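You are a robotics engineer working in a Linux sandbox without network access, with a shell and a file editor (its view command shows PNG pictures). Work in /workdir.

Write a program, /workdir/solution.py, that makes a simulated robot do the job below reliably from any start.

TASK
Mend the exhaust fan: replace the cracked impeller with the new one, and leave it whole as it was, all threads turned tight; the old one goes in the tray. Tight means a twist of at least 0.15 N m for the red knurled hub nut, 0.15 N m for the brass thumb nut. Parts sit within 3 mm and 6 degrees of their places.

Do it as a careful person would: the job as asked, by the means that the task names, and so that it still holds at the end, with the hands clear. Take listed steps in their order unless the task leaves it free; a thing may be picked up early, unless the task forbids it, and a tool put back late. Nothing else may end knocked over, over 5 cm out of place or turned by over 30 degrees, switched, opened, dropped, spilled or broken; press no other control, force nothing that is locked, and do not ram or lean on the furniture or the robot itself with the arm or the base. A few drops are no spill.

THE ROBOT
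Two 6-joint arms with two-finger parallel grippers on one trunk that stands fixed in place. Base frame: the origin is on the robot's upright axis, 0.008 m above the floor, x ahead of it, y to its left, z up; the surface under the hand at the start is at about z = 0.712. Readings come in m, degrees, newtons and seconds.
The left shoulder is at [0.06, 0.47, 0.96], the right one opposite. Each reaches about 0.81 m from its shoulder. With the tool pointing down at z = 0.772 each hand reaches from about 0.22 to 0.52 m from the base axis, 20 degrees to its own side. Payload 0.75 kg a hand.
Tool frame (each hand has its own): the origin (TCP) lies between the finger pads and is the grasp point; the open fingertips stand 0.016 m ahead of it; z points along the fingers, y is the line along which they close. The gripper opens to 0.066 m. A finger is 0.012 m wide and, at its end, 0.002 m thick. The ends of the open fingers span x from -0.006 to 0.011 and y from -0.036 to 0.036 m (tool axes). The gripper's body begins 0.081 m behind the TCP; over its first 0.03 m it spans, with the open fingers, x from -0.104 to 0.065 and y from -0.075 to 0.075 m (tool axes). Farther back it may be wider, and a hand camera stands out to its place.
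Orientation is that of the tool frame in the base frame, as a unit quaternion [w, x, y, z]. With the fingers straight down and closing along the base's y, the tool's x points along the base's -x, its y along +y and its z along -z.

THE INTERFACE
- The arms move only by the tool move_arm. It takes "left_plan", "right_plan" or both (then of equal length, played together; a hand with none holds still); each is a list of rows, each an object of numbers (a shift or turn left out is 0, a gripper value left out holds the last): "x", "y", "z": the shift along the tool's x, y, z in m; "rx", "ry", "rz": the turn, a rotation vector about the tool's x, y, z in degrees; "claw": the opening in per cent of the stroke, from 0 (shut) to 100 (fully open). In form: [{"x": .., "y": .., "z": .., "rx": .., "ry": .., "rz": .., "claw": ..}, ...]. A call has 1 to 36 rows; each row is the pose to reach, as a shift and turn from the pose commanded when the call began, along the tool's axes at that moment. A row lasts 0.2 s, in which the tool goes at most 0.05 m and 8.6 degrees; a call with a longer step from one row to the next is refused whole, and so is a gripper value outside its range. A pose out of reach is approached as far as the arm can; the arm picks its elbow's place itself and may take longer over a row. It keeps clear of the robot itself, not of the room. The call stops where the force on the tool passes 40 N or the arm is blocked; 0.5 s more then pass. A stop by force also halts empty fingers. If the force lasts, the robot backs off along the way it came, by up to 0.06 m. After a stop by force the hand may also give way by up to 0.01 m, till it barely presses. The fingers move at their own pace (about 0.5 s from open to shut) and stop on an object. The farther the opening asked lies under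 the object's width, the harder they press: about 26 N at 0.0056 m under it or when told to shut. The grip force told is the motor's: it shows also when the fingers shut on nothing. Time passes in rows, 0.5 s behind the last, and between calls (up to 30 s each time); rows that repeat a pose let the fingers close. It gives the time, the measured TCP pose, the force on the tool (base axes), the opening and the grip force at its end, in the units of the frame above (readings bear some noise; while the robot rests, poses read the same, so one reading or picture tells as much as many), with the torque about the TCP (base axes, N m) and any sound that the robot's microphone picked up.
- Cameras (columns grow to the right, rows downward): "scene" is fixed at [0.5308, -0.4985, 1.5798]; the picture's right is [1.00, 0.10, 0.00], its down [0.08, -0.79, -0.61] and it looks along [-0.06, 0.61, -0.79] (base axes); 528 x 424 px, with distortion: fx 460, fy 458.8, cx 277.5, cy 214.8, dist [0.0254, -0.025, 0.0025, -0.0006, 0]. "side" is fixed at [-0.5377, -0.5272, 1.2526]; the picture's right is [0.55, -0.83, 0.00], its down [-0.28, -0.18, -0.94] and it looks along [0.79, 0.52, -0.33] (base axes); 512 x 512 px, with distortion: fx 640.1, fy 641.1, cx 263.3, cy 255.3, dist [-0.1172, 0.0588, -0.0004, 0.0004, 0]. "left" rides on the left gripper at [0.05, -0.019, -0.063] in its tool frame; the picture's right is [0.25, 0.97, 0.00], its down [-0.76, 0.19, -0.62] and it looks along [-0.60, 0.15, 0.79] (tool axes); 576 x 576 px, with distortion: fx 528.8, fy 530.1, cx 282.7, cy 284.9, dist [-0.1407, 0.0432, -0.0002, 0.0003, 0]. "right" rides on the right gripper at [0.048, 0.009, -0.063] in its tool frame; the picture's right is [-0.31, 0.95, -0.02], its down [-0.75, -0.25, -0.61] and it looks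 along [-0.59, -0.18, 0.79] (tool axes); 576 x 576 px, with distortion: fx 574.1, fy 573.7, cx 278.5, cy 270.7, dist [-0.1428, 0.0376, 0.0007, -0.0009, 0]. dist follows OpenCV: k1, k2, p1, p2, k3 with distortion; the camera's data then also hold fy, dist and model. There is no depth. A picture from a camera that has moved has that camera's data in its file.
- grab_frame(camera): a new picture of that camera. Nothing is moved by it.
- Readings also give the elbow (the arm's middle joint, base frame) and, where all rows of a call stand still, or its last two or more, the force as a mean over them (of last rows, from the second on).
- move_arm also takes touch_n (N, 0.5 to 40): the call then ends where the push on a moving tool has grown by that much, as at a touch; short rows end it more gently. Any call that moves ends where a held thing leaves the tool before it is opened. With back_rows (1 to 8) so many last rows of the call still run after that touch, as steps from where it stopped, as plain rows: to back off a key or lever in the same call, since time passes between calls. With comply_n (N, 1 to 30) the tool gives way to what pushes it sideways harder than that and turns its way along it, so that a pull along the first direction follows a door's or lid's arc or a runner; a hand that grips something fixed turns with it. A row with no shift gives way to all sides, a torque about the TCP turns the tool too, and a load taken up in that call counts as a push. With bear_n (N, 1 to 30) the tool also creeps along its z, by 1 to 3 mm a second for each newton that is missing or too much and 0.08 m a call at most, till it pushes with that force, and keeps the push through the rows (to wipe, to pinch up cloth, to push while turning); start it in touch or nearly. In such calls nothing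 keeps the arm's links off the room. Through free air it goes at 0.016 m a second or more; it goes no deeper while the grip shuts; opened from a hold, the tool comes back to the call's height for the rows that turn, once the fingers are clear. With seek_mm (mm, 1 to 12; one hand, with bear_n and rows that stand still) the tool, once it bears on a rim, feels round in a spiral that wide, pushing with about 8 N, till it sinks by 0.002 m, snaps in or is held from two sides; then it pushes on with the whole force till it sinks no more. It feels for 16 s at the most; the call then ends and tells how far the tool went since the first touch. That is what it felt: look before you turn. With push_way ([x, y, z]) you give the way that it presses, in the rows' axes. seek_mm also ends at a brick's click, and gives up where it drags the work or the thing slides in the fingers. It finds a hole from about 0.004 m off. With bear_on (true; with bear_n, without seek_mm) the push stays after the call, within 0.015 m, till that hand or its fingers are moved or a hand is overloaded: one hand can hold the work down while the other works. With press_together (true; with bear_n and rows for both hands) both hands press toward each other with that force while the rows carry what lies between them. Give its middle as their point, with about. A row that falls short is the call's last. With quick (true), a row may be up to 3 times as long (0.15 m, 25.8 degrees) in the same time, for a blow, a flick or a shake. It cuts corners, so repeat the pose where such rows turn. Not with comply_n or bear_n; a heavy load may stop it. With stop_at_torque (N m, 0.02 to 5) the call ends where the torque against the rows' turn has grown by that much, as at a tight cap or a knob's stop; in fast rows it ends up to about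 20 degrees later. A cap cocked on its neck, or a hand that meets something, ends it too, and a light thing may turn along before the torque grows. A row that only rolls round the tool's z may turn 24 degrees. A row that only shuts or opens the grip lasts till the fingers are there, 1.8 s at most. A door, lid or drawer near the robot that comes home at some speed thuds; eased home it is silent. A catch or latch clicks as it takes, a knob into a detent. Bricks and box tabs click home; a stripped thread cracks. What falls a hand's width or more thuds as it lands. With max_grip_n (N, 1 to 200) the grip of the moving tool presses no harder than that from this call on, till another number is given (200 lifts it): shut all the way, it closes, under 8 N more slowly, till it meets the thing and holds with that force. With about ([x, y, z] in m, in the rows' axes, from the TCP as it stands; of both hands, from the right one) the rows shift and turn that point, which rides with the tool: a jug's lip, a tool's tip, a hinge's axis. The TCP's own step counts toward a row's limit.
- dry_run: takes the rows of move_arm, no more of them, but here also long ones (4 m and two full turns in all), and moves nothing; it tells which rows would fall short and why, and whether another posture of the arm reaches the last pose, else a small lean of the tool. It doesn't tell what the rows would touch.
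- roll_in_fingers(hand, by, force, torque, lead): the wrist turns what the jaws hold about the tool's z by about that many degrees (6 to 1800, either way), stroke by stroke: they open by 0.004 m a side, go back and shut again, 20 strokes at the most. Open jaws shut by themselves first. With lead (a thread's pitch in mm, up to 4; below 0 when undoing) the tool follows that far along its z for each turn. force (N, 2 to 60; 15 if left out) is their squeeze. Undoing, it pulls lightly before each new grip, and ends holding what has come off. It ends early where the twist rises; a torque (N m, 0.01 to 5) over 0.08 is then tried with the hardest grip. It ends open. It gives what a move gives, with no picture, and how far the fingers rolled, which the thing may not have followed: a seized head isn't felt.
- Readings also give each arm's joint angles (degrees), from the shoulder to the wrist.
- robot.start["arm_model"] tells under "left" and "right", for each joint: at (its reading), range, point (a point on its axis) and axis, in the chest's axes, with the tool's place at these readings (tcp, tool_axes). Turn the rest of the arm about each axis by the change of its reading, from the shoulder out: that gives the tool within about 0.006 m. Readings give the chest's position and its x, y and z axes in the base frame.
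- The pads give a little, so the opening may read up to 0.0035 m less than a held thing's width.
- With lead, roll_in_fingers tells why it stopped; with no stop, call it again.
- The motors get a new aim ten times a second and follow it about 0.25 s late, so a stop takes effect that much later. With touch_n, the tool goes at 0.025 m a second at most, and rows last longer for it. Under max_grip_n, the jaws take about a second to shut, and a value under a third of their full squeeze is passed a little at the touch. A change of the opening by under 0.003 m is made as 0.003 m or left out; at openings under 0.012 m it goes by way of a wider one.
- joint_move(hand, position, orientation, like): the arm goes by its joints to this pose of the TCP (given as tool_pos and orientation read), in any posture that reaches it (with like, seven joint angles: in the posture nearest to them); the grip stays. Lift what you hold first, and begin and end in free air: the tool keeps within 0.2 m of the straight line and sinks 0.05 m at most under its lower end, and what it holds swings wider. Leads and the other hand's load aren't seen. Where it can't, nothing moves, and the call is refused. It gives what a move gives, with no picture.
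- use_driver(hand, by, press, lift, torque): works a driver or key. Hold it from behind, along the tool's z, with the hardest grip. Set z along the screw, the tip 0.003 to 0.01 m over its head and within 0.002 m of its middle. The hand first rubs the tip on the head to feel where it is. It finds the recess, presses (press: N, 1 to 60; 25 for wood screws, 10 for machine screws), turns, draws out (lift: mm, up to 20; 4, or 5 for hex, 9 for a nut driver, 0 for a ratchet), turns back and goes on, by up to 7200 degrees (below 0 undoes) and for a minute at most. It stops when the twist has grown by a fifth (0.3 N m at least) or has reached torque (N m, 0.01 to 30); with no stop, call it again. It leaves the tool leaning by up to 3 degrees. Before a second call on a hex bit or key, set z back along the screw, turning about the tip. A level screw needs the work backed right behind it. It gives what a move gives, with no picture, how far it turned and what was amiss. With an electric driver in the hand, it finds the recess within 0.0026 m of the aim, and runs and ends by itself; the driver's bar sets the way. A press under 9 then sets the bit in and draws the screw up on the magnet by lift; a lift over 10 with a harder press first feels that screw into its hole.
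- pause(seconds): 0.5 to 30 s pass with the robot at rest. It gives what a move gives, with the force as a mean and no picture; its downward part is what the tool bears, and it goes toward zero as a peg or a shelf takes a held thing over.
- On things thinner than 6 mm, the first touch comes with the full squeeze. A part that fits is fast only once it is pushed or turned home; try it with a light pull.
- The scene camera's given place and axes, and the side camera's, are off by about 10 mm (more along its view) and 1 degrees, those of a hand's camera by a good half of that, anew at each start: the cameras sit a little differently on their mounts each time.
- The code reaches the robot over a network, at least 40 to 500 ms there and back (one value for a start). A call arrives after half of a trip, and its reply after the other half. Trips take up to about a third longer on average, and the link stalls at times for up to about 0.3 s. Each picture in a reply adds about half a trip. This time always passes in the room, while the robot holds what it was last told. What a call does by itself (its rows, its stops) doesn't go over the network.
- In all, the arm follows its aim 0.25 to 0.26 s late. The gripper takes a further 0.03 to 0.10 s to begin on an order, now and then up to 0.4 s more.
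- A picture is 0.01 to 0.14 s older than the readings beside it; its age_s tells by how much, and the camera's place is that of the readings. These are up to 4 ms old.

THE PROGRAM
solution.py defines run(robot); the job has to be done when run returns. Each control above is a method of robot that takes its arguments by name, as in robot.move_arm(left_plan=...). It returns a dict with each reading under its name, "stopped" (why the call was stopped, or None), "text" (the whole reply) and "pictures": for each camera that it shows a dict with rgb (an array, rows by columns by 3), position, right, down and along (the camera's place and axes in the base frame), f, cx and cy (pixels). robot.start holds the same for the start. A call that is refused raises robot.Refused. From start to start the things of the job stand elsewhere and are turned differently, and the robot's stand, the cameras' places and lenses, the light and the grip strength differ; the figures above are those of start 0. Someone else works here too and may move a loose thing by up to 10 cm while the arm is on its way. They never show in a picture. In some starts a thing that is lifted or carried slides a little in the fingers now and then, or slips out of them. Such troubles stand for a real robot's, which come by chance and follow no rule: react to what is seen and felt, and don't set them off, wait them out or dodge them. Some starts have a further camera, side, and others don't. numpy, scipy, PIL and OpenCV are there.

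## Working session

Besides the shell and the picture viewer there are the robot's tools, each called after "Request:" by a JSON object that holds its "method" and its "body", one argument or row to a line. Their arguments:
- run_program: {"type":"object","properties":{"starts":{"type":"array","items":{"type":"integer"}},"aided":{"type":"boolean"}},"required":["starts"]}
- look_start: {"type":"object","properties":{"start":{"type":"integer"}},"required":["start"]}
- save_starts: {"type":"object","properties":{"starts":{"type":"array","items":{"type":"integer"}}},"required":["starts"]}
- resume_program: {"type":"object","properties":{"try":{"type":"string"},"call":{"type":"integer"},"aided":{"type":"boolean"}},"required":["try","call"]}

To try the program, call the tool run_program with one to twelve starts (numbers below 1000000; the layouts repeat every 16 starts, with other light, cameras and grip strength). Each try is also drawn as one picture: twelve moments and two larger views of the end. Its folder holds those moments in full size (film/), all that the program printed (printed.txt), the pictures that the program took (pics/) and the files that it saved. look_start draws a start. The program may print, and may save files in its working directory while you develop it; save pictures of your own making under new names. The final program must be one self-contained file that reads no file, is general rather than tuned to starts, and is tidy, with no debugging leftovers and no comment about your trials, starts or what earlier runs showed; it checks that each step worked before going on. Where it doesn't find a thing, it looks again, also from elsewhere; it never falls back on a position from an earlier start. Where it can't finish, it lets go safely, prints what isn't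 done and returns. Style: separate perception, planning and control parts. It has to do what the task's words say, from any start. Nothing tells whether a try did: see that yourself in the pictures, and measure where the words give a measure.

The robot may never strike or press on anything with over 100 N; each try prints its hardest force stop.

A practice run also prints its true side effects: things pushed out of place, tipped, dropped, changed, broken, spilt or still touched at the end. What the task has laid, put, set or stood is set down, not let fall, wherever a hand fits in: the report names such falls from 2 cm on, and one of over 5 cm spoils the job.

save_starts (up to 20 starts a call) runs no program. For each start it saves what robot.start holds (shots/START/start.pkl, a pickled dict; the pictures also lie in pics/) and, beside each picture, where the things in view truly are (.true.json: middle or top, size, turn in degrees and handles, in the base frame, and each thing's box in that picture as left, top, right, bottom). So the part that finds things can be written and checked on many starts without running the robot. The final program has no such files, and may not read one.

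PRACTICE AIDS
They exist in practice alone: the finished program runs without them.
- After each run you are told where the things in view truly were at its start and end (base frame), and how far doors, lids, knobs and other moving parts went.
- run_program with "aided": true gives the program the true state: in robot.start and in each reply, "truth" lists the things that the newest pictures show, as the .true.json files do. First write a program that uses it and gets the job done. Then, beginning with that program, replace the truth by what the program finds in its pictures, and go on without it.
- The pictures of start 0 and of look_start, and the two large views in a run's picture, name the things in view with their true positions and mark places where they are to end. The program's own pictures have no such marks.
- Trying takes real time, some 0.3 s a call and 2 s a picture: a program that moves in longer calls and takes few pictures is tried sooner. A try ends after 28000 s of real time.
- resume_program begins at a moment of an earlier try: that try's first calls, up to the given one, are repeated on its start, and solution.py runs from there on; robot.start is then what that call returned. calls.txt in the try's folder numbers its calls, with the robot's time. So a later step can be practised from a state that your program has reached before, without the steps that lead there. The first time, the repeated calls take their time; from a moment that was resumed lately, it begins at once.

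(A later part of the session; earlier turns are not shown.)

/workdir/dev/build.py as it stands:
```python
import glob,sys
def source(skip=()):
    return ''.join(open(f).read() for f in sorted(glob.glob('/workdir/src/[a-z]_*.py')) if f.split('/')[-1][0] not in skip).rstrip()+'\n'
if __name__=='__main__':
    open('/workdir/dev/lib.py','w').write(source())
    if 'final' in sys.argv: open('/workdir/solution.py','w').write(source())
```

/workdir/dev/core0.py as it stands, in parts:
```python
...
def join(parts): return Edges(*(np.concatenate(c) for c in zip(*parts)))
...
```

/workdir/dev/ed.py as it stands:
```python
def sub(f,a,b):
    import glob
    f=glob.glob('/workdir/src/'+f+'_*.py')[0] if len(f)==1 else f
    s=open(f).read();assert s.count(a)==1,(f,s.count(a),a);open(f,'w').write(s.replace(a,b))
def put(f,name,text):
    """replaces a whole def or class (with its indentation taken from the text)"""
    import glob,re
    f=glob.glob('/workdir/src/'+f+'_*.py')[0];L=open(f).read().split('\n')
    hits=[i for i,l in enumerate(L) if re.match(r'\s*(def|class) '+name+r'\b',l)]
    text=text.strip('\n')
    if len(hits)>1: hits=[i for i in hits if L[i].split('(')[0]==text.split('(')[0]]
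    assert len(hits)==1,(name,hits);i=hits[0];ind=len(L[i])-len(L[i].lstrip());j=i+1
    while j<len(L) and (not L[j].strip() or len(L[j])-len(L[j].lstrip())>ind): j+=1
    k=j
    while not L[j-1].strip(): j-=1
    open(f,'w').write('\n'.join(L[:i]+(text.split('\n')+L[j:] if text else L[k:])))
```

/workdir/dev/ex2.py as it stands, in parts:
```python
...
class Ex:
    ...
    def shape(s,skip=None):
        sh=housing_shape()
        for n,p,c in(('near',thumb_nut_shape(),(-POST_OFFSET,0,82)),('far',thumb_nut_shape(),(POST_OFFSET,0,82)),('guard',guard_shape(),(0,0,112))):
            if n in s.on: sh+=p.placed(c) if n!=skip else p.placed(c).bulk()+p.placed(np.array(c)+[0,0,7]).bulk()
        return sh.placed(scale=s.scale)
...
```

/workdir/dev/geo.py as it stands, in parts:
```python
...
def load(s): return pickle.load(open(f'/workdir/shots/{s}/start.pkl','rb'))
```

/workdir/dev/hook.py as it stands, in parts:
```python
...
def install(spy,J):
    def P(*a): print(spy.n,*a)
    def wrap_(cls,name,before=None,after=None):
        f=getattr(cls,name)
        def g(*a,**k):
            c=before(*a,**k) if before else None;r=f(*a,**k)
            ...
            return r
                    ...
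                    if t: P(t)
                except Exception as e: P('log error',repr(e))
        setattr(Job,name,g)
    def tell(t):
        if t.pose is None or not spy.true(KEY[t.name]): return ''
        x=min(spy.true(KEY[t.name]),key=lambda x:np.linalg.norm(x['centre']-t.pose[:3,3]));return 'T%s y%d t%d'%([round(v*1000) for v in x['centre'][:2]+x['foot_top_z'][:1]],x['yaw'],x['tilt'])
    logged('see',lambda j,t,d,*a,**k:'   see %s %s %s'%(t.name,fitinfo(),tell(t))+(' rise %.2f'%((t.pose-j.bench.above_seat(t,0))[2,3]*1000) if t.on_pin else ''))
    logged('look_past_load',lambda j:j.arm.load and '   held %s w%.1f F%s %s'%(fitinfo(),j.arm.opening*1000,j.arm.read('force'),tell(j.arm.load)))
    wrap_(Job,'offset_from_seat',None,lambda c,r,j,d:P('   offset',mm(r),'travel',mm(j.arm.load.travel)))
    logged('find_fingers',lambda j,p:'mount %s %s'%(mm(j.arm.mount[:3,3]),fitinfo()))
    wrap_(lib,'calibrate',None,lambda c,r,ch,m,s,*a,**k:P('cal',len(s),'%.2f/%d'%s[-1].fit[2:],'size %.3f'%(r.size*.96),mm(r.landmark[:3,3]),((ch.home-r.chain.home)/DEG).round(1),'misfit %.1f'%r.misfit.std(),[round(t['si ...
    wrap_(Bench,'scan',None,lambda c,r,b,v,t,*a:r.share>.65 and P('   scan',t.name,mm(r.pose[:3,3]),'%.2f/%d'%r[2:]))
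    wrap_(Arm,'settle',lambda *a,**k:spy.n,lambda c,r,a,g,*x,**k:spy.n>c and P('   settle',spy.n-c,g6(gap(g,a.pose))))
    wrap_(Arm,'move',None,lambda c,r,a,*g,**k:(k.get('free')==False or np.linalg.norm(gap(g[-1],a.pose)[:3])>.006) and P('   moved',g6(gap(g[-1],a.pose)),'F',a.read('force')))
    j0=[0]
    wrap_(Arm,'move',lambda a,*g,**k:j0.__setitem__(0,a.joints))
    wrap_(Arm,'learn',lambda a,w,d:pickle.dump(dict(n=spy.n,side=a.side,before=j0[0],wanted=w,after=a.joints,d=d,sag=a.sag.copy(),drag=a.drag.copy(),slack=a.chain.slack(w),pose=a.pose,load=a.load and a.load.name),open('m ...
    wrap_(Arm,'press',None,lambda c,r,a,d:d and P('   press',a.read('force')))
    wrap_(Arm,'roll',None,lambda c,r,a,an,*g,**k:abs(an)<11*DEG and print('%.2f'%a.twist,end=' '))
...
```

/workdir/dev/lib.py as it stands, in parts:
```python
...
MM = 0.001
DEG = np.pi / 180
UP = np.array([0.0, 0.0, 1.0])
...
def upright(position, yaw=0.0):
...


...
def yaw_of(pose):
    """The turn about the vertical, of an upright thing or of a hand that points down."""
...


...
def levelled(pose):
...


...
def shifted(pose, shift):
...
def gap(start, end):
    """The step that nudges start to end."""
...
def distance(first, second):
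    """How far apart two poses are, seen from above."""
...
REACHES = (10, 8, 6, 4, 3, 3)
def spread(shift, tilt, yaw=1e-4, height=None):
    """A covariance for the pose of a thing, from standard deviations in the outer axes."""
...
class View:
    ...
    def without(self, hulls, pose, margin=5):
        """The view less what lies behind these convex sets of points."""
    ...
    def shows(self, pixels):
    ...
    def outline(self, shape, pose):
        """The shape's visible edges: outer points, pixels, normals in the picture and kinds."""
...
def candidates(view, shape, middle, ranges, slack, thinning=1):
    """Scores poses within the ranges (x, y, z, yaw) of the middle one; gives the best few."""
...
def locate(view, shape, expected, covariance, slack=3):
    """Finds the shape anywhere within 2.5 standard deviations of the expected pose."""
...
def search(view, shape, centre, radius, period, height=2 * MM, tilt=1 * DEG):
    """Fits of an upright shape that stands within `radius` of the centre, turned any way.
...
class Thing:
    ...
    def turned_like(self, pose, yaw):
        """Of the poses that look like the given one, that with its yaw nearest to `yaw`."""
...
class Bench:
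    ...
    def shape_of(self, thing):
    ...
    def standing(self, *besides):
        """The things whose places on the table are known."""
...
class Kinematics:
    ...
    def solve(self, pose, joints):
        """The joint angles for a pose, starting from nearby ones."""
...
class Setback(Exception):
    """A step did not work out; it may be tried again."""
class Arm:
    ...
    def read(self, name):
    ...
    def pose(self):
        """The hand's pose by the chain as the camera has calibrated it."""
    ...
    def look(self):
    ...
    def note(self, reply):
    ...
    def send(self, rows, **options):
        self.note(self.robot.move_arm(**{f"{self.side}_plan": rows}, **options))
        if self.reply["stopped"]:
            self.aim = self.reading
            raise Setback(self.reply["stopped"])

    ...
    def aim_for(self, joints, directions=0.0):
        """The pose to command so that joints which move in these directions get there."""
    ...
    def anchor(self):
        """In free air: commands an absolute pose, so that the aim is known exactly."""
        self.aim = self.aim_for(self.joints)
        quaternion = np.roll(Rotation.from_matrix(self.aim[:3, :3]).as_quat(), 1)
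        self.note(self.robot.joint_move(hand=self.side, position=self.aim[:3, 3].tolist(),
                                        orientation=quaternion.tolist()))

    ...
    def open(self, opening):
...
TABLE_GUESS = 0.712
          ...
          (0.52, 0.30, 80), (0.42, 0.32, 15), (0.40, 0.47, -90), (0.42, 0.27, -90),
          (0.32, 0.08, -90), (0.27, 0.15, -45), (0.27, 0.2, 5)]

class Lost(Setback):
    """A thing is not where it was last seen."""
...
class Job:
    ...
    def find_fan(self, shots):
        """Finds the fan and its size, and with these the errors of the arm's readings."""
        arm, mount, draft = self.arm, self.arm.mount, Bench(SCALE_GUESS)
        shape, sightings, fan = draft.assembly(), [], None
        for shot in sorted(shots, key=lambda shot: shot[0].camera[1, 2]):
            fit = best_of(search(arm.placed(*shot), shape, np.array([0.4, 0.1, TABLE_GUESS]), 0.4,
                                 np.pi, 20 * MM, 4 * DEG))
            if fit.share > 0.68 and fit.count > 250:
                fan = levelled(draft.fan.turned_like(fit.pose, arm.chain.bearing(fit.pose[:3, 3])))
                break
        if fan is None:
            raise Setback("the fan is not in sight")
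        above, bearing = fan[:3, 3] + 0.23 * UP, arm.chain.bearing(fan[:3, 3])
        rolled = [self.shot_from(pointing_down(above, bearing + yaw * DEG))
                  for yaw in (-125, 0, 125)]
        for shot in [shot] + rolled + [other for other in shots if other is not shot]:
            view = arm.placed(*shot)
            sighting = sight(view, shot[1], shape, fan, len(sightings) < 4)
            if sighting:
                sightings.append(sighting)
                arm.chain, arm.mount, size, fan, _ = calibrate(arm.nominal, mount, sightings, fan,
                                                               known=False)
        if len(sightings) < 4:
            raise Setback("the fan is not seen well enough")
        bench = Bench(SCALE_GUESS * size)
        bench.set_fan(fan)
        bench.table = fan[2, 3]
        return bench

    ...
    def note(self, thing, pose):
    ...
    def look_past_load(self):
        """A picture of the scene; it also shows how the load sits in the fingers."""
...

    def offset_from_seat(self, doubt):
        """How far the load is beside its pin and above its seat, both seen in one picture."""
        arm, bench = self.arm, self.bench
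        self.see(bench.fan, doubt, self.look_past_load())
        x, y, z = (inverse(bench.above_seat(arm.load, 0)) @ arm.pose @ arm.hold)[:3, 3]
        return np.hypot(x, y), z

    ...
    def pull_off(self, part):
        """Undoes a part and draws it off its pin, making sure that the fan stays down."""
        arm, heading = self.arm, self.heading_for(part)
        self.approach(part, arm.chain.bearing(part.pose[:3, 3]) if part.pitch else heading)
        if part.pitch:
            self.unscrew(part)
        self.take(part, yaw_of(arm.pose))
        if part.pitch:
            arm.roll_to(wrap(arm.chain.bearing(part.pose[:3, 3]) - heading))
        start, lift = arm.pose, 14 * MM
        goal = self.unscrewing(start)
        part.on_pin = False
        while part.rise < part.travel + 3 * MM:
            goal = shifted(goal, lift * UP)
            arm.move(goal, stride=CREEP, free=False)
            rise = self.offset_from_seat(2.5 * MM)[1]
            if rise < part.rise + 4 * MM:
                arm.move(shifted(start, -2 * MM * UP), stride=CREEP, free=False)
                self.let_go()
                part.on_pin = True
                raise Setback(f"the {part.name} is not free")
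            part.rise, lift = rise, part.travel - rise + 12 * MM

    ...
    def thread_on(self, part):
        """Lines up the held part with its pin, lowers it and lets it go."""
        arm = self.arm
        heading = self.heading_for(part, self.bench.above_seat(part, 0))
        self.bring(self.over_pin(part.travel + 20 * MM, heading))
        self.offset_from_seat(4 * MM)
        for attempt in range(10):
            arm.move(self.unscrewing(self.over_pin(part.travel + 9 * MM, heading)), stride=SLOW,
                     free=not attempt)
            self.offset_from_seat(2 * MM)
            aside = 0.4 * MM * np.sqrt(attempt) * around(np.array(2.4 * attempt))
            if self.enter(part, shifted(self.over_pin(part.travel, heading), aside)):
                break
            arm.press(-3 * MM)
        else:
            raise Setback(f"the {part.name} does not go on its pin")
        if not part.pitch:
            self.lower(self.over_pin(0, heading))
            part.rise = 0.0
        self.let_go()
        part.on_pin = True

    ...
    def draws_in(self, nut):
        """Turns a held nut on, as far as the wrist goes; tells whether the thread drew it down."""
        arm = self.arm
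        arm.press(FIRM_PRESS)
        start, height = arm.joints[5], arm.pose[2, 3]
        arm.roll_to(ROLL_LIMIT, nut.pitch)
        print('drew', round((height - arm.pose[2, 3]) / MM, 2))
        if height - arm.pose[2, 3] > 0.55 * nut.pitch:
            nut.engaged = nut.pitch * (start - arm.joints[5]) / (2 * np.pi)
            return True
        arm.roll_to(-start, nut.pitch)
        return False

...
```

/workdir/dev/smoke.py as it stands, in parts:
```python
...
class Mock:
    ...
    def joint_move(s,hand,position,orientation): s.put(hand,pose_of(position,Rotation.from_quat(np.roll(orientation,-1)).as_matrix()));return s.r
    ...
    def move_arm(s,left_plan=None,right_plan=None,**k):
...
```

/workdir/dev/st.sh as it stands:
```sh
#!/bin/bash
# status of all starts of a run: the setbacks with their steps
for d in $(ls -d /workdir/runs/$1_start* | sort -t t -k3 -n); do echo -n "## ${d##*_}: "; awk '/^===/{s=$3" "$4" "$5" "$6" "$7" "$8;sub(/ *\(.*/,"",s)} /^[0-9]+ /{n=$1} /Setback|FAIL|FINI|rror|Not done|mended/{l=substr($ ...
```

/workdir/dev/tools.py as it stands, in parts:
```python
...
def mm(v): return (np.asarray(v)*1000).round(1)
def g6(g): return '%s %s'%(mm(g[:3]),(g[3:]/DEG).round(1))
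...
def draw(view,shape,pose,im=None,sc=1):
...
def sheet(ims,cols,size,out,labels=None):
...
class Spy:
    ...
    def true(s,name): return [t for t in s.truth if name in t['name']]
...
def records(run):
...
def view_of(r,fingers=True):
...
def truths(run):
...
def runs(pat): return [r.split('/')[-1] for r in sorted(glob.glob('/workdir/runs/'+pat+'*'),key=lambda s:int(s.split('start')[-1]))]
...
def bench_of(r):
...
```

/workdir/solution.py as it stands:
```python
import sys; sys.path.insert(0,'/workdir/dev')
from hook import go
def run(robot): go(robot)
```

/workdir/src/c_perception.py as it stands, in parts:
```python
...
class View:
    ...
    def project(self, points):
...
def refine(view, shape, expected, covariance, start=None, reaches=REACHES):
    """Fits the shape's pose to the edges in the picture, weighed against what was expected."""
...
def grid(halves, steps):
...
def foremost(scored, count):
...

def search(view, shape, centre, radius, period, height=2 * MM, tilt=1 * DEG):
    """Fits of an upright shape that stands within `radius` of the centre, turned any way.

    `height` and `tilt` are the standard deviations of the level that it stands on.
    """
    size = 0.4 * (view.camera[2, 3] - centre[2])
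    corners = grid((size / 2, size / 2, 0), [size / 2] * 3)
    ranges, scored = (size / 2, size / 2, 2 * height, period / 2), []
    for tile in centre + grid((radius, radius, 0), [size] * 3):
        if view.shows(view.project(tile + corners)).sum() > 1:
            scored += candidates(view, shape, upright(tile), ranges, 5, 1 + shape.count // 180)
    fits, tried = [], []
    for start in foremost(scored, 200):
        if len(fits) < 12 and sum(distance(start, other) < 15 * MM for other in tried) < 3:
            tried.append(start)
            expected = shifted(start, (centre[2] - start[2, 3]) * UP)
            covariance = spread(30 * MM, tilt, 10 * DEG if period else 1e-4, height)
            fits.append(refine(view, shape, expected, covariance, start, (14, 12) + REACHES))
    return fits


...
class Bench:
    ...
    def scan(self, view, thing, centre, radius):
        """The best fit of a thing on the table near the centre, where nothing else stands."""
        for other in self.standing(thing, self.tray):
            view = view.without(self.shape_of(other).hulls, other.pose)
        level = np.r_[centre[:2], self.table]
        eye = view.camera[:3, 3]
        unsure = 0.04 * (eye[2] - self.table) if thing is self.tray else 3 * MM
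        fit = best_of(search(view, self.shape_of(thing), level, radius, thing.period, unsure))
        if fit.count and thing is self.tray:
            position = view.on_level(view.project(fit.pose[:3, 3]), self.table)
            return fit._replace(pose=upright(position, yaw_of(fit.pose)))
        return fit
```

View /workdir/start0/pics/000_scene.png

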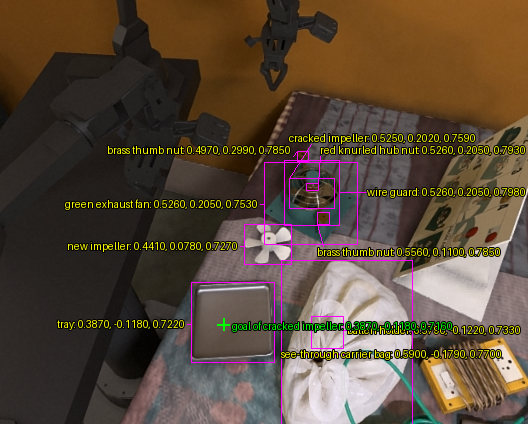

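```bash
cd /workdir && cat dev/tools.py dev/t32.py dev/t21.py dev/log.sh dev/smoke.py; dev/st.sh 022; dev/st.sh 024
```

```text
import sys,pickle,json,glob,time,os
sys.path.insert(0,'/workdir/dev')
from lib import *
np.set_printoptions(suppress=True,precision=3,linewidth=190)
def mm(v): return (np.asarray(v)*1000).round(1)
def g6(g): return '%s %s'%(mm(g[:3]),(g[3:]/DEG).round(1))
def picture(view,sc=1):
    im=((view.rgb[...,::-1].clip(0,255)/255.)**.7*255).astype(np.uint8)
    return cv2.resize(im,None,fx=sc,fy=sc,interpolation=cv2.INTER_CUBIC)
def draw(view,shape,pose,im=None,sc=1):
    if im is None: im=picture(view,sc)
    P,U,N,K=view.outline(shape,pose);ok=view.shows(U)
    if ok.sum()<1: return im
    off,c=view.nearest_edges(U[ok],N[ok],K[ok],3);good=(abs(off)<1.2)&(c>.038)
    for u,g in zip(U[ok],good): cv2.circle(im,tuple(np.round(((u+.5)*sc-.5)*8).astype(int).tolist()),12,(0,255,0) if g else (0,0,255),-1,cv2.LINE_AA,3)
    return im
def sheet(ims,cols,size,out,labels=None):
    rows=(len(ims)+cols-1)//cols;M=np.zeros((rows*size,cols*size,3),np.uint8)
    for k,im in enumerate(ims):
        s=size/max(im.shape[:2]);im=cv2.resize(im,None,fx=s,fy=s,interpolation=cv2.INTER_AREA if s<1 else cv2.INTER_CUBIC)[:size,:size]
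        r,c=divmod(k,cols);M[r*size:r*size+im.shape[0],c*size:c*size+im.shape[1]]=im
        if labels: cv2.putText(M,str(labels[k]),(c*size+3,r*size+14),0,.45,(0,255,255),1)
    cv2.imwrite('/workdir/v/'+out,M)
class Fake:
    def __init__(s,start): s.start=start
class Spy:
    """wraps the robot: numbers calls, logs them, keeps each picture's data"""
    def __init__(s,robot,n=0):
        s.robot=robot;s.start=robot.start;s.Refused=robot.Refused;s.n=n;s.last=robot.start;s.truth=robot.start.get('truth',[]);s.log=open('calls.log','w',buffering=1);s.t0=time.time()
    def __getstate__(s): return {}
    def __setstate__(s,d): pass
    def __getattr__(s,name):
        if name.startswith('_') or name=='robot': raise AttributeError(name)
        def call(**kw):
            r=getattr(s.robot,name)(**kw);s.n+=1
            if name=='grab_frame':
                s.truth=r.get('truth',[]);s.shot={k:v for k,v in r['pictures'][kw['camera']].items() if k!='rgb'};os.makedirs('own',exist_ok=True);cv2.imwrite('own/%d.png'%s.n,r['pictures'][kw['camera']]['rgb'][...,::-1],[cv2.IMWRITE_PNG_COMPRESSION,1])
                print(s.n,'picture',kw['camera'],file=s.log)
            elif 'clock' in r:
                s.last=r;h=kw.get('hand') or ('left' if 'left_plan' in kw else 'right');rows=kw.get(h+'_plan',[{}])
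                ex=[l for l in r['text'].split('\n') if not l.startswith(('clock','left_','right_','chest','left joints','right joints'))]
                print(s.n,name[:5],h[0],'t%.0f/%.0f'%(r['clock'],time.time()-s.t0),len(rows),{k:round(v*(1000 if k in 'xyz' else 1),1) for k,v in {**rows[0],**rows[-1]}.items() if abs(v)>(.001 if k in 'xyz' else 1) or k=='claw'},
                      {k:v for k,v in kw.items() if k not in(h+'_plan','hand','position','orientation')} or '',mm(r[h+'_tool_pos']),'j7',r[h+'_joint angles'][6],'F',r.get(h+'_mean force',r[h+'_force']),'Tz',r[h+'_wrist_torque'][2],'w',mm(r[h+'_gripper_width']),r[h+'_grasp_force'],ex or '',file=s.log)
            return r
        return call
    def true(s,name): return [t for t in s.truth if name in t['name']]
    def tell(s,*names):
        return '; '.join('%s %s y%d t%d'%(t['name'].split()[0]+'.'+t['name'].split()[-1],[round(x*1000) for x in t['centre'][:2]+t['foot_top_z']],t['yaw'],t['tilt']) for n in names for t in s.true(n))
def keep(spy,arm,tag,**more):
    with open('views.pkl','ab') as f:
        pickle.dump(dict(n=spy.n,tag=tag,shot=spy.shot,side=arm.side,reading=arm.reading,pose=arm.pose,mount=arm.mount.copy(),joints=arm.joints,opening=arm.opening,truth=spy.truth,**more),f)
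def records(run):
    out=[]
    with open(f'/workdir/runs/{run}/views.pkl','rb') as f:
        while True:
            try: r=pickle.load(f)
            except EOFError: return out
            r['run']=run;out.append(r)
def view_of(r,fingers=True):
    v=View({**r['shot'],'rgb':cv2.imread(f"/workdir/runs/{r['run']}/own/{r['n']}.png")[...,::-1]});v.camera=r['pose']@r['mount']
    if fingers: v=v.without(finger_hulls(r['opening']),r['pose'])
    return v
def bundle(mk,P,free,items,rngs=(10,8,6,5,4,3,3,3),tilt=.05,side=.05):
    """items: [view,pose,scale]; mk(P)->Shape in mm"""
    P=dict(P);n=len(free)
    def alledges(sh,eye): return Edges(*sh.contours(eye),None)
    for rng in rngs:
        Js=[];O=[];W=[]
        base=mk(P);var={k:mk({**P,k:P[k]+.01}) for k in free}
        for i,(v,T,sc) in enumerate(items):
            eye=carry(inverse(T),v.camera[:3,3]);sh=base.placed(scale=sc);e=alledges(sh,eye);X=carry(T,e.points);U=v.project(X)
            al=unit(v.project(carry(T,e.points+1e-4*e.tangents))-U);N=np.c_[-al[:,1],al[:,0]];ok=~hidden(e.points,eye,sh.solids)&v.shows(U)
            X,U,N=X[ok],U[ok],N[ok];off,st=v.nearest_edges(U,N,e.kinds[ok],rng)
            G=np.stack([((v.project(X+1e-5*a)-U)*N).sum(1)/1e-5 for a in np.eye(3)],1)
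            J=np.zeros((len(U),n+6*len(items)));J[:,n+6*i:n+6*i+6]=np.c_[G*MM,np.cross(X-T[:3,3],G)*DEG]
            for j,k in enumerate(free):
                e2=alledges(var[k].placed(scale=sc),eye);J[:,j]=((carry(T,e2.points[ok])-X)*G).sum(1)/.01
            Js.append(J);O.append(off);W.append(np.clip((st-.02)/.06,0,1))
        J=np.vstack(Js);off=np.concatenate(O);w0=np.concatenate(W);x=np.zeros(J.shape[1]);D=np.diag([.05]*n+[side,side,.05,tilt,tilt,.05]*len(items))
        for c in(rng,rng*.6,rng*.35,rng*.3):
            w=w0/(1+((off-J@x)/c)**2)**2;H=(J.T*w)@J+D;x=np.linalg.solve(H,(J.T*w)@off)
        for j,k in enumerate(free):P[k]+=x[j]
        for i,it in enumerate(items): it[1]=nudged(it[1],x[n+6*i:n+6*i+6]*np.r_[[MM]*3,[DEG]*3])
    sd=np.sqrt(np.diag(np.linalg.inv(H)))
    print('med',np.median(abs(off-J@x)).round(2),' '.join(f'{k}={P[k]:.2f}({sd[j]:.2f})' for j,k in enumerate(free)))
    return P
def rectify(view,T,scale,half,px):
    g=np.linspace(-half,half,px);x,y=np.meshgrid(g,-g);U=view.project(carry(T,np.stack([x,y,0*x],-1)*scale))
    im=cv2.remap(picture(view),np.float32(U),None,cv2.INTER_CUBIC)
    for k in range(-int(half//10),int(half//10)+1):
        for j in range(-int(half//10),int(half//10)+1): cv2.circle(im,(int(px/2+k*10*px/2/half),int(px/2+j*10*px/2/half)),2 if k==j==0 else 1,(255,0,0),-1)
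    return im

def fitfan(r,sh,sd=4*MM):
    v=view_of(r);A=lever(r['fan'][:3,3]-r['pose'][:3,3]);f=locate(v,sh.placed(scale=r['scale']),r['fan'],A@spread(sd,1.5*DEG,1.5*DEG)@A.T,4);return [v,f.pose,r['scale']]
def truepose(r,name):
    t=min([t for t in r['truth'] if name in t['name']],key=lambda t:np.linalg.norm(t['centre']-r['pose'][:3,3]))
    return upright([*t['centre'][:2],t['centre'][2]-t['size'][2]/2],t['yaw']*DEG)
def fitpart(r,name,sh,yaw=1e-4,tilt=.5*DEG):
    v=view_of(r);f=locate(v,sh.placed(scale=r['scale']),truepose(r,name),spread(3*MM,tilt,yaw),4);return [v,f.pose,r['scale']]
def truths(run):
    T={}
    for r in records(run):
        for t in r['truth']: t.setdefault('centre',t.get('top'));T.setdefault(t['name'],t)
    return T
def foot(t,add=0): return upright([*t['centre'][:2],t['foot_top_z'][0]],(t['yaw']+add)*DEG)
def runs(pat): return [r.split('/')[-1] for r in sorted(glob.glob('/workdir/runs/'+pat+'*'),key=lambda s:int(s.split('start')[-1]))]
def floor_picture(fl,vs,b,pl,w):
    P=cv2.resize(fl.points,None,fx=2,fy=2);im=np.zeros(P.shape,np.uint8)
    for v in vs[::-1]:
        U=np.float32(v.project(P));m=v.shows(U);im[m]=cv2.remap(picture(v),U,None,1)[m]
    def con(m,col): cv2.drawContours(im,cv2.findContours(cv2.resize(np.uint8(m),None,fx=2,fy=2),cv2.RETR_LIST,1)[0],-1,col,1)
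    con(fl.table,(0,255,0));con(fl.roomy(),(0,255,255));con(fl.footprint(b.fan.shape,w,0),(255,255,0))
    for th in b.standing(): con(fl.footprint(th.shape,th.pose,0),(255,0,0))
    for p,T in (pl or {}).items(): con(cv2.morphologyEx(fl.footprint(p.shape,T,0),cv2.MORPH_CLOSE,np.ones((3,3))),(0,0,255))
    return im[::-1,::-1][:,20:480]
KEY={'near thumb nut':'thumb','far thumb nut':'thumb','guard':'guard','hub nut':'hub','collar':'collar','cracked impeller':'cracked','new impeller':'new imp','fan':'green ex','tray':'tray'}
def bench_of(r):
    s=r['state'];b=Bench(s['scale']);b.table=s['table'];load=None
    for t in b.parts+[b.fan,b.tray]:
        t.pose,t.on_pin,t.rise,t.seat=s['things'][t.name]
        if t.name==s['load']: load=t
    return b,load,s['hold']
def true_of(r,t,near=None):
    c=[x for x in r['truth'] if KEY[t.name] in x['name']]
    return min(c,key=lambda x:np.linalg.norm(x['centre']-(t.pose if near is None else near)[:3,3])) if c else None
from tools import *
ims=[];lab=[]
for run in runs('022'):
  R=records(run);S=[r for r in R if r['state']]
  if not S: continue
  b=bench_of(S[0])[0];s=run[4:]+' survey:'
  for r in R:
    if r['state'] or r['n']<8: continue
    v=view_of(r)
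    if v.shows(v.outline(b.tray.shape,b.tray.pose)[1]).sum()<80: continue
    f=locate(v,b.tray.shape,b.tray.pose,spread(12*MM,2*DEG,2*DEG,6*MM),5);s+=' %.2f/%d'%f[2:]
    if run.endswith('t9') and len(ims)<2: ims.append(draw(v,b.tray.shape,f.pose));lab.append(r['n'])
  s+=' held:'
  for r in S:
    b,load,hold=bench_of(r)
    if distance(b.tray.pose,r['pose']@(hold if hold is not None else np.eye(4)))<.04 and r['pose'][2,3]<.83:
      v=view_of(r)
      if load: v=v.without(load.shape.hulls,r['pose']@hold)
      f=locate(v,b.tray.shape,b.tray.pose,spread(5*MM,.5*DEG,2*DEG,2.5*MM),4);s+=' %s%.2f/%d'%('L' if load else '',*f[2:])
      if load and 2<=len(ims)<4: ims.append(draw(v,b.tray.shape,f.pose));lab.append(run)
  print(s)
sheet(ims,4,400,'a.png',lab)
from tools import *
ims=[];lab=[]
for a in sys.argv[1:]:
  run,*ns=a.split(':')
  for r in records(run):
    if str(r['n']) not in ns: continue
    b,load,hold=bench_of(r)
    v=v2=view_of(r);im=None
    if load:
        f=locate(v,load.shape,r['pose']@hold,spread(1.5*MM,2*DEG,2*DEG if load.period else 1e-4),4);v2=v.without(load.shape.hulls,f.pose);im=draw(v,load.shape,f.pose)
    g=locate(v2,b.assembly(),levelled(b.fan.pose),spread(3*MM,.5*DEG,1*DEG),4)
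    im=draw(v2,b.assembly(),g.pose,im);cv2.drawContours(im,cv2.findContours(v.free,1,1)[0],-1,(255,128,0),1)
    ims.append(im);lab.append('%s %d %.2f/%d'%(run[-3:],r['n'],*g[2:]))
sheet(ims,3,440,'a.png',lab)
#!/bin/bash
# log.sh run from to
awk -v a=$2 -v b=$3 '{n=($1=="===")?$3:$1; if(n ~ /^[0-9]+$/) c=n} c>=a && c<=b' /workdir/runs/$1/${4:-out.txt} | sed -E 's/ +/ /g; s/\[ /[/g; s/ \]/]/g; s/, /,/g; s/ thumb nut//; s/ impeller//' | cut -c1-${5:-170}
"""flow test against a crude stand-in for the robot; fits return what was expected"""
from tools import *
import lib,hook
N=sys.argv[1];run='015_start'+N;st=pickle.load(open(f'/workdir/runs/{run}/start.pkl','rb'));T=truths(run);J=[None]
class Mock:
    class Refused(Exception): pass
    def __init__(s):
        s.start=st;s.arms={h:Arm(Fake(st),h) for h in('left','right')};s.r=dict(st);s.t=0
    def put(s,h,aim):
        a=s.arms[h];a.aim=aim;a.joints=a.nominal.solve(aim,a.joints);q=a.joints-a.nominal.slack(a.joints)[0];P=a.nominal.forward(q)[0]
        assert abs(q[5])<175*DEG and np.linalg.norm(gap(a.nominal.forward(a.joints)[0],aim))<.002,('reach',q/DEG)
        j=np.zeros(7);j[a.JOINTS]=q*a.senses/DEG;s.r={**s.r,h+'_tool_pos':P[:3,3],h+'_orientation':np.roll(Rotation.from_matrix(P[:3,:3]).as_quat(),1),h+'_joint angles':j,'stopped':None,'text':''}
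    def joint_move(s,hand,position,orientation): s.put(hand,pose_of(position,Rotation.from_quat(np.roll(orientation,-1)).as_matrix()));return s.r
    def pause(s,seconds): return s.r
    def move_arm(s,left_plan=None,right_plan=None,**k):
        h='left' if left_plan else 'right';a=s.arms[h];base=a.aim;rows=left_plan or right_plan;assert len(rows)<=36;json.dumps([rows,k])
        for r in rows:
            g=lambda *n:np.array([r.get(x,0) for x in n],float);s.put(h,base@pose_of(g(*'xyz'),turn(g('rx','ry','rz')*DEG)))
            if 'claw' in r:
                assert 0<=r['claw']<=100;s.r[h+'_gripper_width']=r['claw']*STROKE/100 or min(J[0].bench.parts,key=lambda p:np.linalg.norm(carry(p.pose,(p.tips+.016)*UP)-J[0].arm.pose[:3,3])).width-.001
        s.t=s.t+.05 if 2<rows[-1].get("rz",0)<11 else 0;s.r[h+'_wrist_torque']=[0,0,s.t]
        return s.r
    def grab_frame(s,camera): return st
def fit(v,sh,e,*a,**k): return Fit(e,np.eye(6)*1e-8,1.,400)
lib.locate=lib.refine=fit;lib.search=lambda v,sh,c,r,p,*a:[fit(v,sh,foot(T['green exhaust fan'],45) if p==np.pi else foot(T['tray']) if p==np.pi/2 else foot(T['new impeller']))]
lib.bare_table=lambda v,P:(P[...,1]<.65)
old=Job.__init__
def init(j,r): old(j,r);J[0]=j
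Job.__init__=init;roll=Arm.roll
def rl(a,angle,pitch=0.):
    roll(a,angle,pitch);advance=pitch*angle/2/np.pi
    if advance:
        b=J[0].bench;p=min([p for p in b.parts if p.pitch],key=lambda p:distance(p.pose,a.pose));p.pose=b.above_seat(p,np.clip(p.rise-advance,0,.0065))
Arm.roll=rl;hook.keep=lambda *a,**k:0;cv2.imwrite=lambda *a:0
os.makedirs('/tmp/smoke',exist_ok=True);os.chdir('/tmp/smoke');hook.go(Mock())
## start0: 
  [471 fit the hub nut] @567 the hub nut does not go on its pin.++++ @910 FAILED fit the hub nut
## start1: 
  [928 take the hands away] @926 FINISHED
## start3: 
  [127 take off the far thumb] @183 the far thumb nut is not free.
  [460 fit the hub nut] @552 the hub nut does not go on its pin.+ @688 stopped in row 4 (left hand): the force on the tool passed its limit at 45 N (the read @695 the hub nut is not seen in the fingers. @713 the hub nut is out of reach. @713 FAILED fit the hub nut
## start4: 
  [442 fit the hub nut] @538 the hub nut does not go on its pin. @561 the fan is not where it was. @648 the hub nut does not go on its pin.++ @812 FAILED fit the hub nut
## start5: 
  [612 fit the far thumb nut] @755 stopped in row 5 (left hand): the held thing left the tool; the commanded pose is now 
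  [929 take the hands away] @927 FINISHED
## start6: 
  [500 fit the guard] @591 the guard does not go on its pin. @595 the fan is not where it was. @679 the guard does not go on its pin. @747 the fan is not where it was.+ @761 FAILED fit the guard
## start7: 
  [0 find the things] @16     if not job.attempt(step): print('FAILED',name);return @16 KeyError: 'size'
## start9: 
  [0 find the things] @37 the tray is not in sight.
  [576 fit the guard] @579 the guard is not where it was.
  [877 take the hands away] @876 FINISHED
## start10: 
  [0 find the things] @8     if not job.attempt(step): print('FAILED',name);return @8 KeyError: 'size'
## start13: 
  [849 take the hands away] @847 FINISHED
## start14: 
  [469 fit the hub nut] @571 the hub nut does not go on its pin.+
  [869 fit the far thumb nut] @877 stopped in row 5 (left hand): the held thing left the tool; the commanded pose is now  @981 the far thumb nut does not sit home.
  [1142 slide the fan back] @1155 the fan is not where it was.
  [1161 take the hands away] @1160 FINISHED
## start15: 
  [490 fit the hub nut] @579 the hub nut does not go on its pin.
  [973 take the hands away] @972 FINISHED
## start0: 
## start3: 
## start6: 
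## start14: 
```

```bash
cd /workdir/dev && cat > t33.py <<'E'
from tools import *
import lib
for run in sys.argv[1:]:
  R=records(run);S=[r for r in R if r['state']]
  b=bench_of(S[0])[0];T=b.tray.pose
  for r in R:
    if r['state'] or r['n']<8: continue
    v=view_of(r)
    if v.shows(v.outline(b.tray.shape,T)[1]).sum()<80: continue
    f=locate(v,b.tray.shape,T,spread(12*MM,2*DEG,2*DEG,6*MM),5)
    print(r['n'],'locate %.2f/%d'%f[2:],g6(gap(T,f.pose)))
    b.tray.pose=None
    for o in b.standing(b.tray): v=v.without(b.shape_of(o).hulls,o.pose)
    fs=search(v,b.tray.shape,np.array([.4,0,b.table]),.45,np.pi/2,.04*(v.camera[2,3]-b.table))
    for f in sorted(fs,key=quality)[::-1][:4]: print('    %.2f/%d'%f[2:],g6(gap(T,b.tray.turned_like(f.pose,yaw_of(T)))))
E
python t33.py 022_start9
```

```text
20 locate 0.63/58 [-21.1  21.6 -10.4] [-0.6  0.3 -1.9]
    0.60/75 [205.7  81.2  60.4] [-0.4 -1.3 42.1]
    0.52/72 [ 321.6 -131.7  -42.2] [0.5 4.4 0.9]
    0.56/61 [ 32.9  98.8 -43.4] [-0.6  0.4 -1.2]
    0.51/71 [ 487.6 -113.8  -53.4] [  1.8   0.6 -35.1]
24 locate 0.99/87 [-17.5   0.3  -9.2] [ 2.2 -1.6 -4.9]
    0.63/88 [ 349.7 -312.5    5.8] [  0.1  -2.2 -28.6]
    0.56/78 [ 340.5 -287.3   17.5] [ -0.4  -1.2 -36.3]
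    0.55/77 [ 298.6 -241.9  -17.5] [  0.8  -2.3 -35.1]
    0.52/73 [ 396.5 -119.1    3.8] [  0.5   0.6 -26.3]
79 locate 0.78/74 [-15.5  -2.9   3.7] [ 0.5 -0.5 -2.3]
    0.72/84 [ -16.7 -104.5  -49.3] [ 2.7 -2.5 -0.1]
    0.54/76 [ 528.3 -157.8  -81.3] [ -0.   -0.4 -32.8]
    0.52/73 [ 513.  -133.   -76.8] [  1.2  -0.9 -30.4]
    0.51/68 [ 517.  -130.   -58.9] [ -0.1   0.4 -26.5]
83 locate 0.98/88 [-15.9 -20.8   1.4] [-0.   0.1 -3. ]
    0.61/85 [ 351.5 -299.9   22.4] [  0.4   0.3 -27.4]
    0.61/85 [ 351.5 -299.7   22.5] [  0.4   0.4 -27.4]
    0.59/83 [ 480.1 -240.8   11.8] [ -2.1  -0.4 -34.2]
    0.54/75 [ 501.6 -268.9   -4.3] [ -1.5  -1.1 -29.5]
```

```bash
cd /workdir/dev && cat > t34.py <<'E'
from tools import *
import lib
run='022_start9'
R=records(run);S=[r for r in R if r['state']]
b=bench_of(S[0])[0];T=b.tray.pose;print(T[:3,3],truths(run)['tray'])
ims=[]
for r in R:
    if r['n'] not in(24,83): continue
    v=view_of(r)
    f=locate(v,b.tray.shape,T,spread(12*MM,2*DEG,2*DEG,6*MM),5)
    c=candidates(v,b.tray.shape,levelled(f.pose),(.02,.02,.02,.2),5);print('true score',max(x[0] for x in c))
    got=[];old=lib.foremost
    lib.foremost=lambda s,n:(got.extend(s),old(s,n))[1]
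    for o in b.standing(b.tray): v=v.without(b.shape_of(o).hulls,o.pose)
    fs=search(v,b.tray.shape,np.array([.4,0,b.table]),.45,np.pi/2,.04*(v.camera[2,3]-b.table));lib.foremost=old
    got.sort(key=lambda x:-x[0]);print([(round(s,1),round(distance(p,f.pose)*1000)) for s,p in got[:25]])
    print([(k,round(s,1)) for k,(s,p) in enumerate(got) if distance(p,f.pose)<.02][:5])
    im=draw(v,b.tray.shape,f.pose);ims.append(draw(v,b.tray.shape,got[0][1],im))
sheet(ims,2,560,'a.png')
E
python t34.py
```

```text
[ 0.263 -0.219  0.724] {'name': 'tray', 'centre': [0.253, -0.239, 0.731], 'size': [0.15, 0.15, 0.019], 'yaw': -118.0, 'tilt': 0, 'foot_top_z': [0.722, 0.741]}
true score 41.104546
[(np.float32(53.7), 549), (np.float32(53.7), 544), (np.float32(53.6), 544), (np.float32(52.4), 437), (np.float32(51.4), 410), (np.float32(51.3), 539), (np.float32(50.2), 410), (np.float32(49.7), 425), (np.float32(49.2), 425), (np.float32(49.1), 440), (np.float32(49.0), 458), (np.float32(48.4), 435), (np.float32(48.3), 516), (np.float32(48.2), 502), (np.float32(48.1), 502), (np.float32(48.1), 621), (np.float32(48.1), 476), (np.float32(48.0), 488), (np.float32(48.0), 461), (np.float32(48.0), 568), (np.float32(47.7), 476), (np.float32(47.6), 416), (np.float32(47.4), 478), (np.float32(47.3), 456), (np.float32(47.1), 473)]
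[(174, np.float32(39.8)), (179, np.float32(39.7)), (189, np.float32(39.5)), (198, np.float32(39.3)), (214, np.float32(39.0))]
true score 41.271423
[(np.float32(56.4), 576), (np.float32(56.1), 576), (np.float32(55.8), 570), (np.float32(55.1), 561), (np.float32(54.8), 566), (np.float32(53.5), 472), (np.float32(52.3), 472), (np.float32(51.4), 561), (np.float32(51.1), 441), (np.float32(51.0), 423), (np.float32(50.5), 423), (np.float32(50.4), 452), (np.float32(50.3), 576), (np.float32(50.1), 321), (np.float32(50.0), 441), (np.float32(49.5), 455), (np.float32(49.3), 482), (np.float32(49.0), 542), (np.float32(48.8), 302), (np.float32(48.7), 387), (np.float32(48.7), 404), (np.float32(48.4), 441), (np.float32(48.2), 298), (np.float32(48.0), 393), (np.float32(47.9), 321)]
[(130, np.float32(40.6)), (136, np.float32(40.5)), (161, np.float32(39.5)), (163, np.float32(39.5)), (224, np.float32(37.7))]
```

View /workdir/v/a.png

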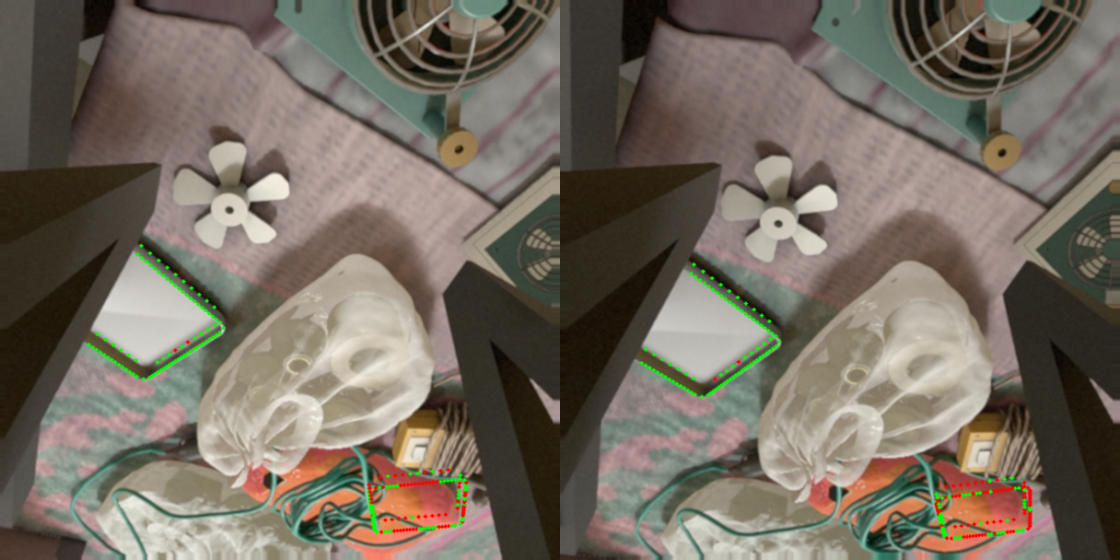

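```bash
cd /workdir/dev && cat > /tmp/e.py <<'E'
import sys; sys.path.insert(0,'/workdir/dev')
from ed import *
put('c','search','''
def search(view, shape, centre, radius, period, height=2 * MM, tilt=1 * DEG):
    """Fits of a shape that lies like the pose `centre`, within `radius` of it, turned any way.

    `height` and `tilt` are the standard deviations of the level that it lies on.
    """
    size = 0.4 * (view.camera - centre)[2, 3]
    corners = grid((size / 2, size / 2, 0), [size / 2] * 3)
    ranges = (size / 2, size / 2, 2 * height, period / 2)
    covariance = spread(30 * MM, tilt, 10 * DEG if period else 1e-4, height)
    for shift in grid((radius, radius, 0), [size] * 3):
        tile = shifted(centre, shift)
        if view.shows(view.project(tile[:3, 3] + corners)).sum() > 1:
            scored = candidates(view, shape, tile, ranges, 5, 1 + shape.count // 180)
            for start in foremost(scored, 3):
                expected = shifted(start, (centre - start)[2, 3] * UP)
                yield refine(view, shape, expected, covariance, start, (14, 12) + REACHES)
''')
sub('c','level = np.r_[centre[:2], self.table]\n','level = upright(np.r_[centre[:2], self.table])\n')
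sub('f','np.array([0.4, 0.1, TABLE_GUESS])','upright((0.4, 0.1, TABLE_GUESS))')
sub('e','''        self.note(self.robot.move_arm(**{f"{self.side}_plan": rows}, **options))
''','''        self.call(self.robot.move_arm, **{f"{self.side}_plan": rows}, **options)
''')
sub('e','''        self.note(self.robot.joint_move(hand=self.side, position=self.aim[:3, 3].tolist(),
                                        orientation=quaternion.tolist()))''','''        self.call(self.robot.joint_move, hand=self.side, position=self.aim[:3, 3].tolist(),
                  orientation=quaternion.tolist())''')
put('e','note','''
    def call(self, control, **arguments):
        try:
            self.reply = control(**arguments)
        except self.robot.Refused as refusal:
            self.aim = self.aim_for(self.joints)
            raise Setback(f"a move was refused: {refusal}") from None
        angles = self.senses * self.read("joint angles")[self.JOINTS] * DEG
        self.joints = self.nominal.solve(self.reading, angles)
''')
sub('f',"        print('drew', round((height - arm.pose[2, 3]) / MM, 2))\n","")
put('f','see','''
    def see(self, thing, doubt, view=None, yaw_doubt=None, height_doubt=2.5 * MM):
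        """Corrects the pose of a thing that should be within about `doubt` of where it was."""
        view = view or self.arm.look()
        yaw_doubt = yaw_doubt or (doubt / 0.1 if thing.period else 1e-4)
        covariance = spread(doubt, 0.5 * DEG, yaw_doubt, min(doubt, height_doubt))
        fit = locate(view, self.bench.shape_of(thing), levelled(thing.pose), covariance, 4)
        if fit.share < 0.55 or fit.count < 20:
            raise Lost(self.bench.fan if thing.on_pin else thing)
        self.note(thing, fit.pose)
''')
sub('f','''    def offset_from_seat(self, doubt):''','''    def offset_from_seat(self, doubt, height_doubt=0.3 * MM):''')
sub('f','self.see(bench.fan, doubt, self.look_past_load())','self.see(bench.fan, doubt, self.look_past_load(), height_doubt=height_doubt)')
sub('f','self.offset_from_seat(2.5 * MM)[1]','self.offset_from_seat(2.5 * MM, 2.5 * MM)[1]')
sub('f','self.offset_from_seat(4 * MM)','self.offset_from_seat(4 * MM, 1.2 * MM)')
sub('/workdir/dev/hook.py',"lambda c,r,j,d:P('   offset'","lambda c,r,j,*d:P('   offset'")
sub('/workdir/dev/hook.py',"    vs=[]\n","    wrap_(Job,'draws_in',lambda j,n:j.arm.pose[2,3],lambda c,r,j,n:P('   drew',mm(c-j.arm.pose[2,3]),r))\n    vs=[]\n")
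E
python /tmp/e.py && python build.py && grep -n "size'" hook.py | cut -c1-50; cat > t35.py <<'E'
from tools import *
for run in runs('022')+['015_start%d'%k for k in(2,7,8,10,11,12)]:
  R=records(run);S=[r for r in R if r['state']]
  if not S: continue
  b=bench_of(S[0])[0];T={t:t.pose for t in(b.new,b.tray)};t0=time.time()
  V=[view_of(r) for r in R if not r['state'] and r['n']>=8 and r['opening']>.06][:11]
  b.tray.pose=b.new.pose=None;s=run
  for t in T:
    fs=[b.scan(v,t,np.array([.4,0]),.45) for v in V];t.pose=T[t]
    s+=' | '+' '.join('%s%.2f/%d'%('' if distance(f.pose,T[t])<.04 else 'X',*f[2:]) for f in fs if f.share>.68)
  print(s,round(time.time()-t0),flush=True)
E
timeout 570 python t35.py; python - <<'E'
import json,glob
for k in range(16):
    T={}
    for f in glob.glob(f'/workdir/shots/{k}/pics/*.true.json'):
        d=json.load(open(f));d=d if isinstance(d,list) else d.get('things',d)
        for t in d: T[t['name']]=t.get('centre',t.get('top'))
    print(k,[T.get(n,[0,0])[:2] for n in('green exhaust fan','new impeller','tray')])
E
```

```text
39:    wrap_(lib,'calibrate',None,lambda c,r,ch,m,
022_start0 | 0.97/137 0.97/148 0.92/135 0.89/136 0.96/80 | X0.69/96 0.79/110 0.84/118 0.87/122 0.79/66 20
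022_start1 | 0.89/124 0.96/146 0.93/137 0.91/139 0.96/51 | X0.74/35 X0.86/108 0.90/124 0.79/95 0.78/109 18
022_start3 | X0.82/122 0.91/127 1.00/157 0.98/141 X0.77/33 | X0.78/29 X0.72/49 X0.87/122 0.89/124 17
022_start4 | 0.95/140 0.95/144 0.96/149 0.89/136 0.88/99 | 0.75/105 0.81/114 0.82/45 X0.77/57 18
022_start5 | 0.94/137 0.97/144 0.99/149 0.98/133 | X0.78/32 X0.79/55 X0.76/38 0.88/120 0.81/114 0.90/126 0.71/100 17
022_start6 | X0.85/120 0.99/151 | X0.75/47 X0.82/60 X0.99/109 X0.91/97 X0.86/54 X0.89/101 X0.97/72 18
022_start9 | X0.87/115 0.99/153 | X0.82/58 X0.70/98 0.99/88 17
022_start13 | 0.97/145 0.94/145 1.00/41 0.92/141 0.90/125 | X0.93/27 X0.68/26 X0.89/124 0.86/121 0.77/94 16
022_start14 | 0.93/131 0.93/140 0.93/144 0.95/144 | X0.81/114 X0.78/109 X0.73/55 X0.91/127 0.90/126 0.81/114 X0.75/105 22
022_start15 | 0.96/92 0.98/145 | 0.90/126 0.94/118 0.85/119 0.96/70 19
0 [[0.526, 0.205], [0.441, 0.078], [0.387, -0.118]]
1 [[0.44, 0.273], [0.438, 0.075], [0.447, -0.086]]
2 [[0.518, 0.178], [0.456, 0.018], [0.426, -0.207]]
3 [[0.454, 0.201], [0.344, 0.008], [0.34, -0.151]]
4 [[0.486, 0.243], [0.418, 0.062], [0.405, -0.164]]
5 [[0.482, 0.26], [0.439, -0.144], [0.442, 0.047]]
6 [[0.36, 0.306], [0.318, -0.097], [0.327, 0.106]]
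7 [[0.36, 0.172], [0.298, -0.027], [0.234, -0.183]]
8 [[0.419, 0.17], [0.361, -0.174], [0.378, -0.039]]
9 [[0.386, 0.152], [0.308, -0.063], [0.253, -0.239]]
10 [[0.389, 0.168], [0.277, -0.03], [0.264, -0.193]]
11 [[0.397, 0.227], [0.341, 0.049], [0.354, -0.128]]
12 [[0.389, 0.25], [0.35, 0.071], [0.377, -0.1]]
13 [[0.457, 0.3], [0.414, 0.111], [0.441, -0.054]]
14 [[0.5, 0.154], [0.457, -0.009], [0.336, -0.172]]
15 [[0.438, 0.153], [0.278, -0.241], [0.382, -0.05]]Traceback (most recent call last):
  File "/workdir/dev/t35.py", line 3, in <module>
    R=records(run);S=[r for r in R if r['state']]
                                      ~^^^^^^^^^
KeyError: 'state'
```

```bash
cd /workdir/dev && cat > /tmp/e.py <<'E'
import sys; sys.path.insert(0,'/workdir/dev')
from ed import *
sub('/workdir/dev/hook.py',"[round(t['size'][0]/.17,3) for t in spy.true('green ex')]","[round(t['size'][0]/.17,3) for t in spy.true('green ex') if 'size' in t]")
sub('f','''(0.32, 0.08, -90), (0.27, 0.15, -45), (0.27, 0.2, 5)]''','''(0.36, 0.08, -115), (0.29, 0.06, -90), (0.27, 0.15, -45), (0.27, 0.2, 5)]''')
E
python /tmp/e.py && python build.py && timeout 300 python smoke.py 1; tail -3 /tmp/smoke/out.txt; cat ../solution.py
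```

```text
=== STEP 645 slide the fan back (8s)
=== STEP 646 take the hands away (8s)
FINISHED
import sys; sys.path.insert(0,'/workdir/dev')
from hook import go
def run(robot): go(robot)
```

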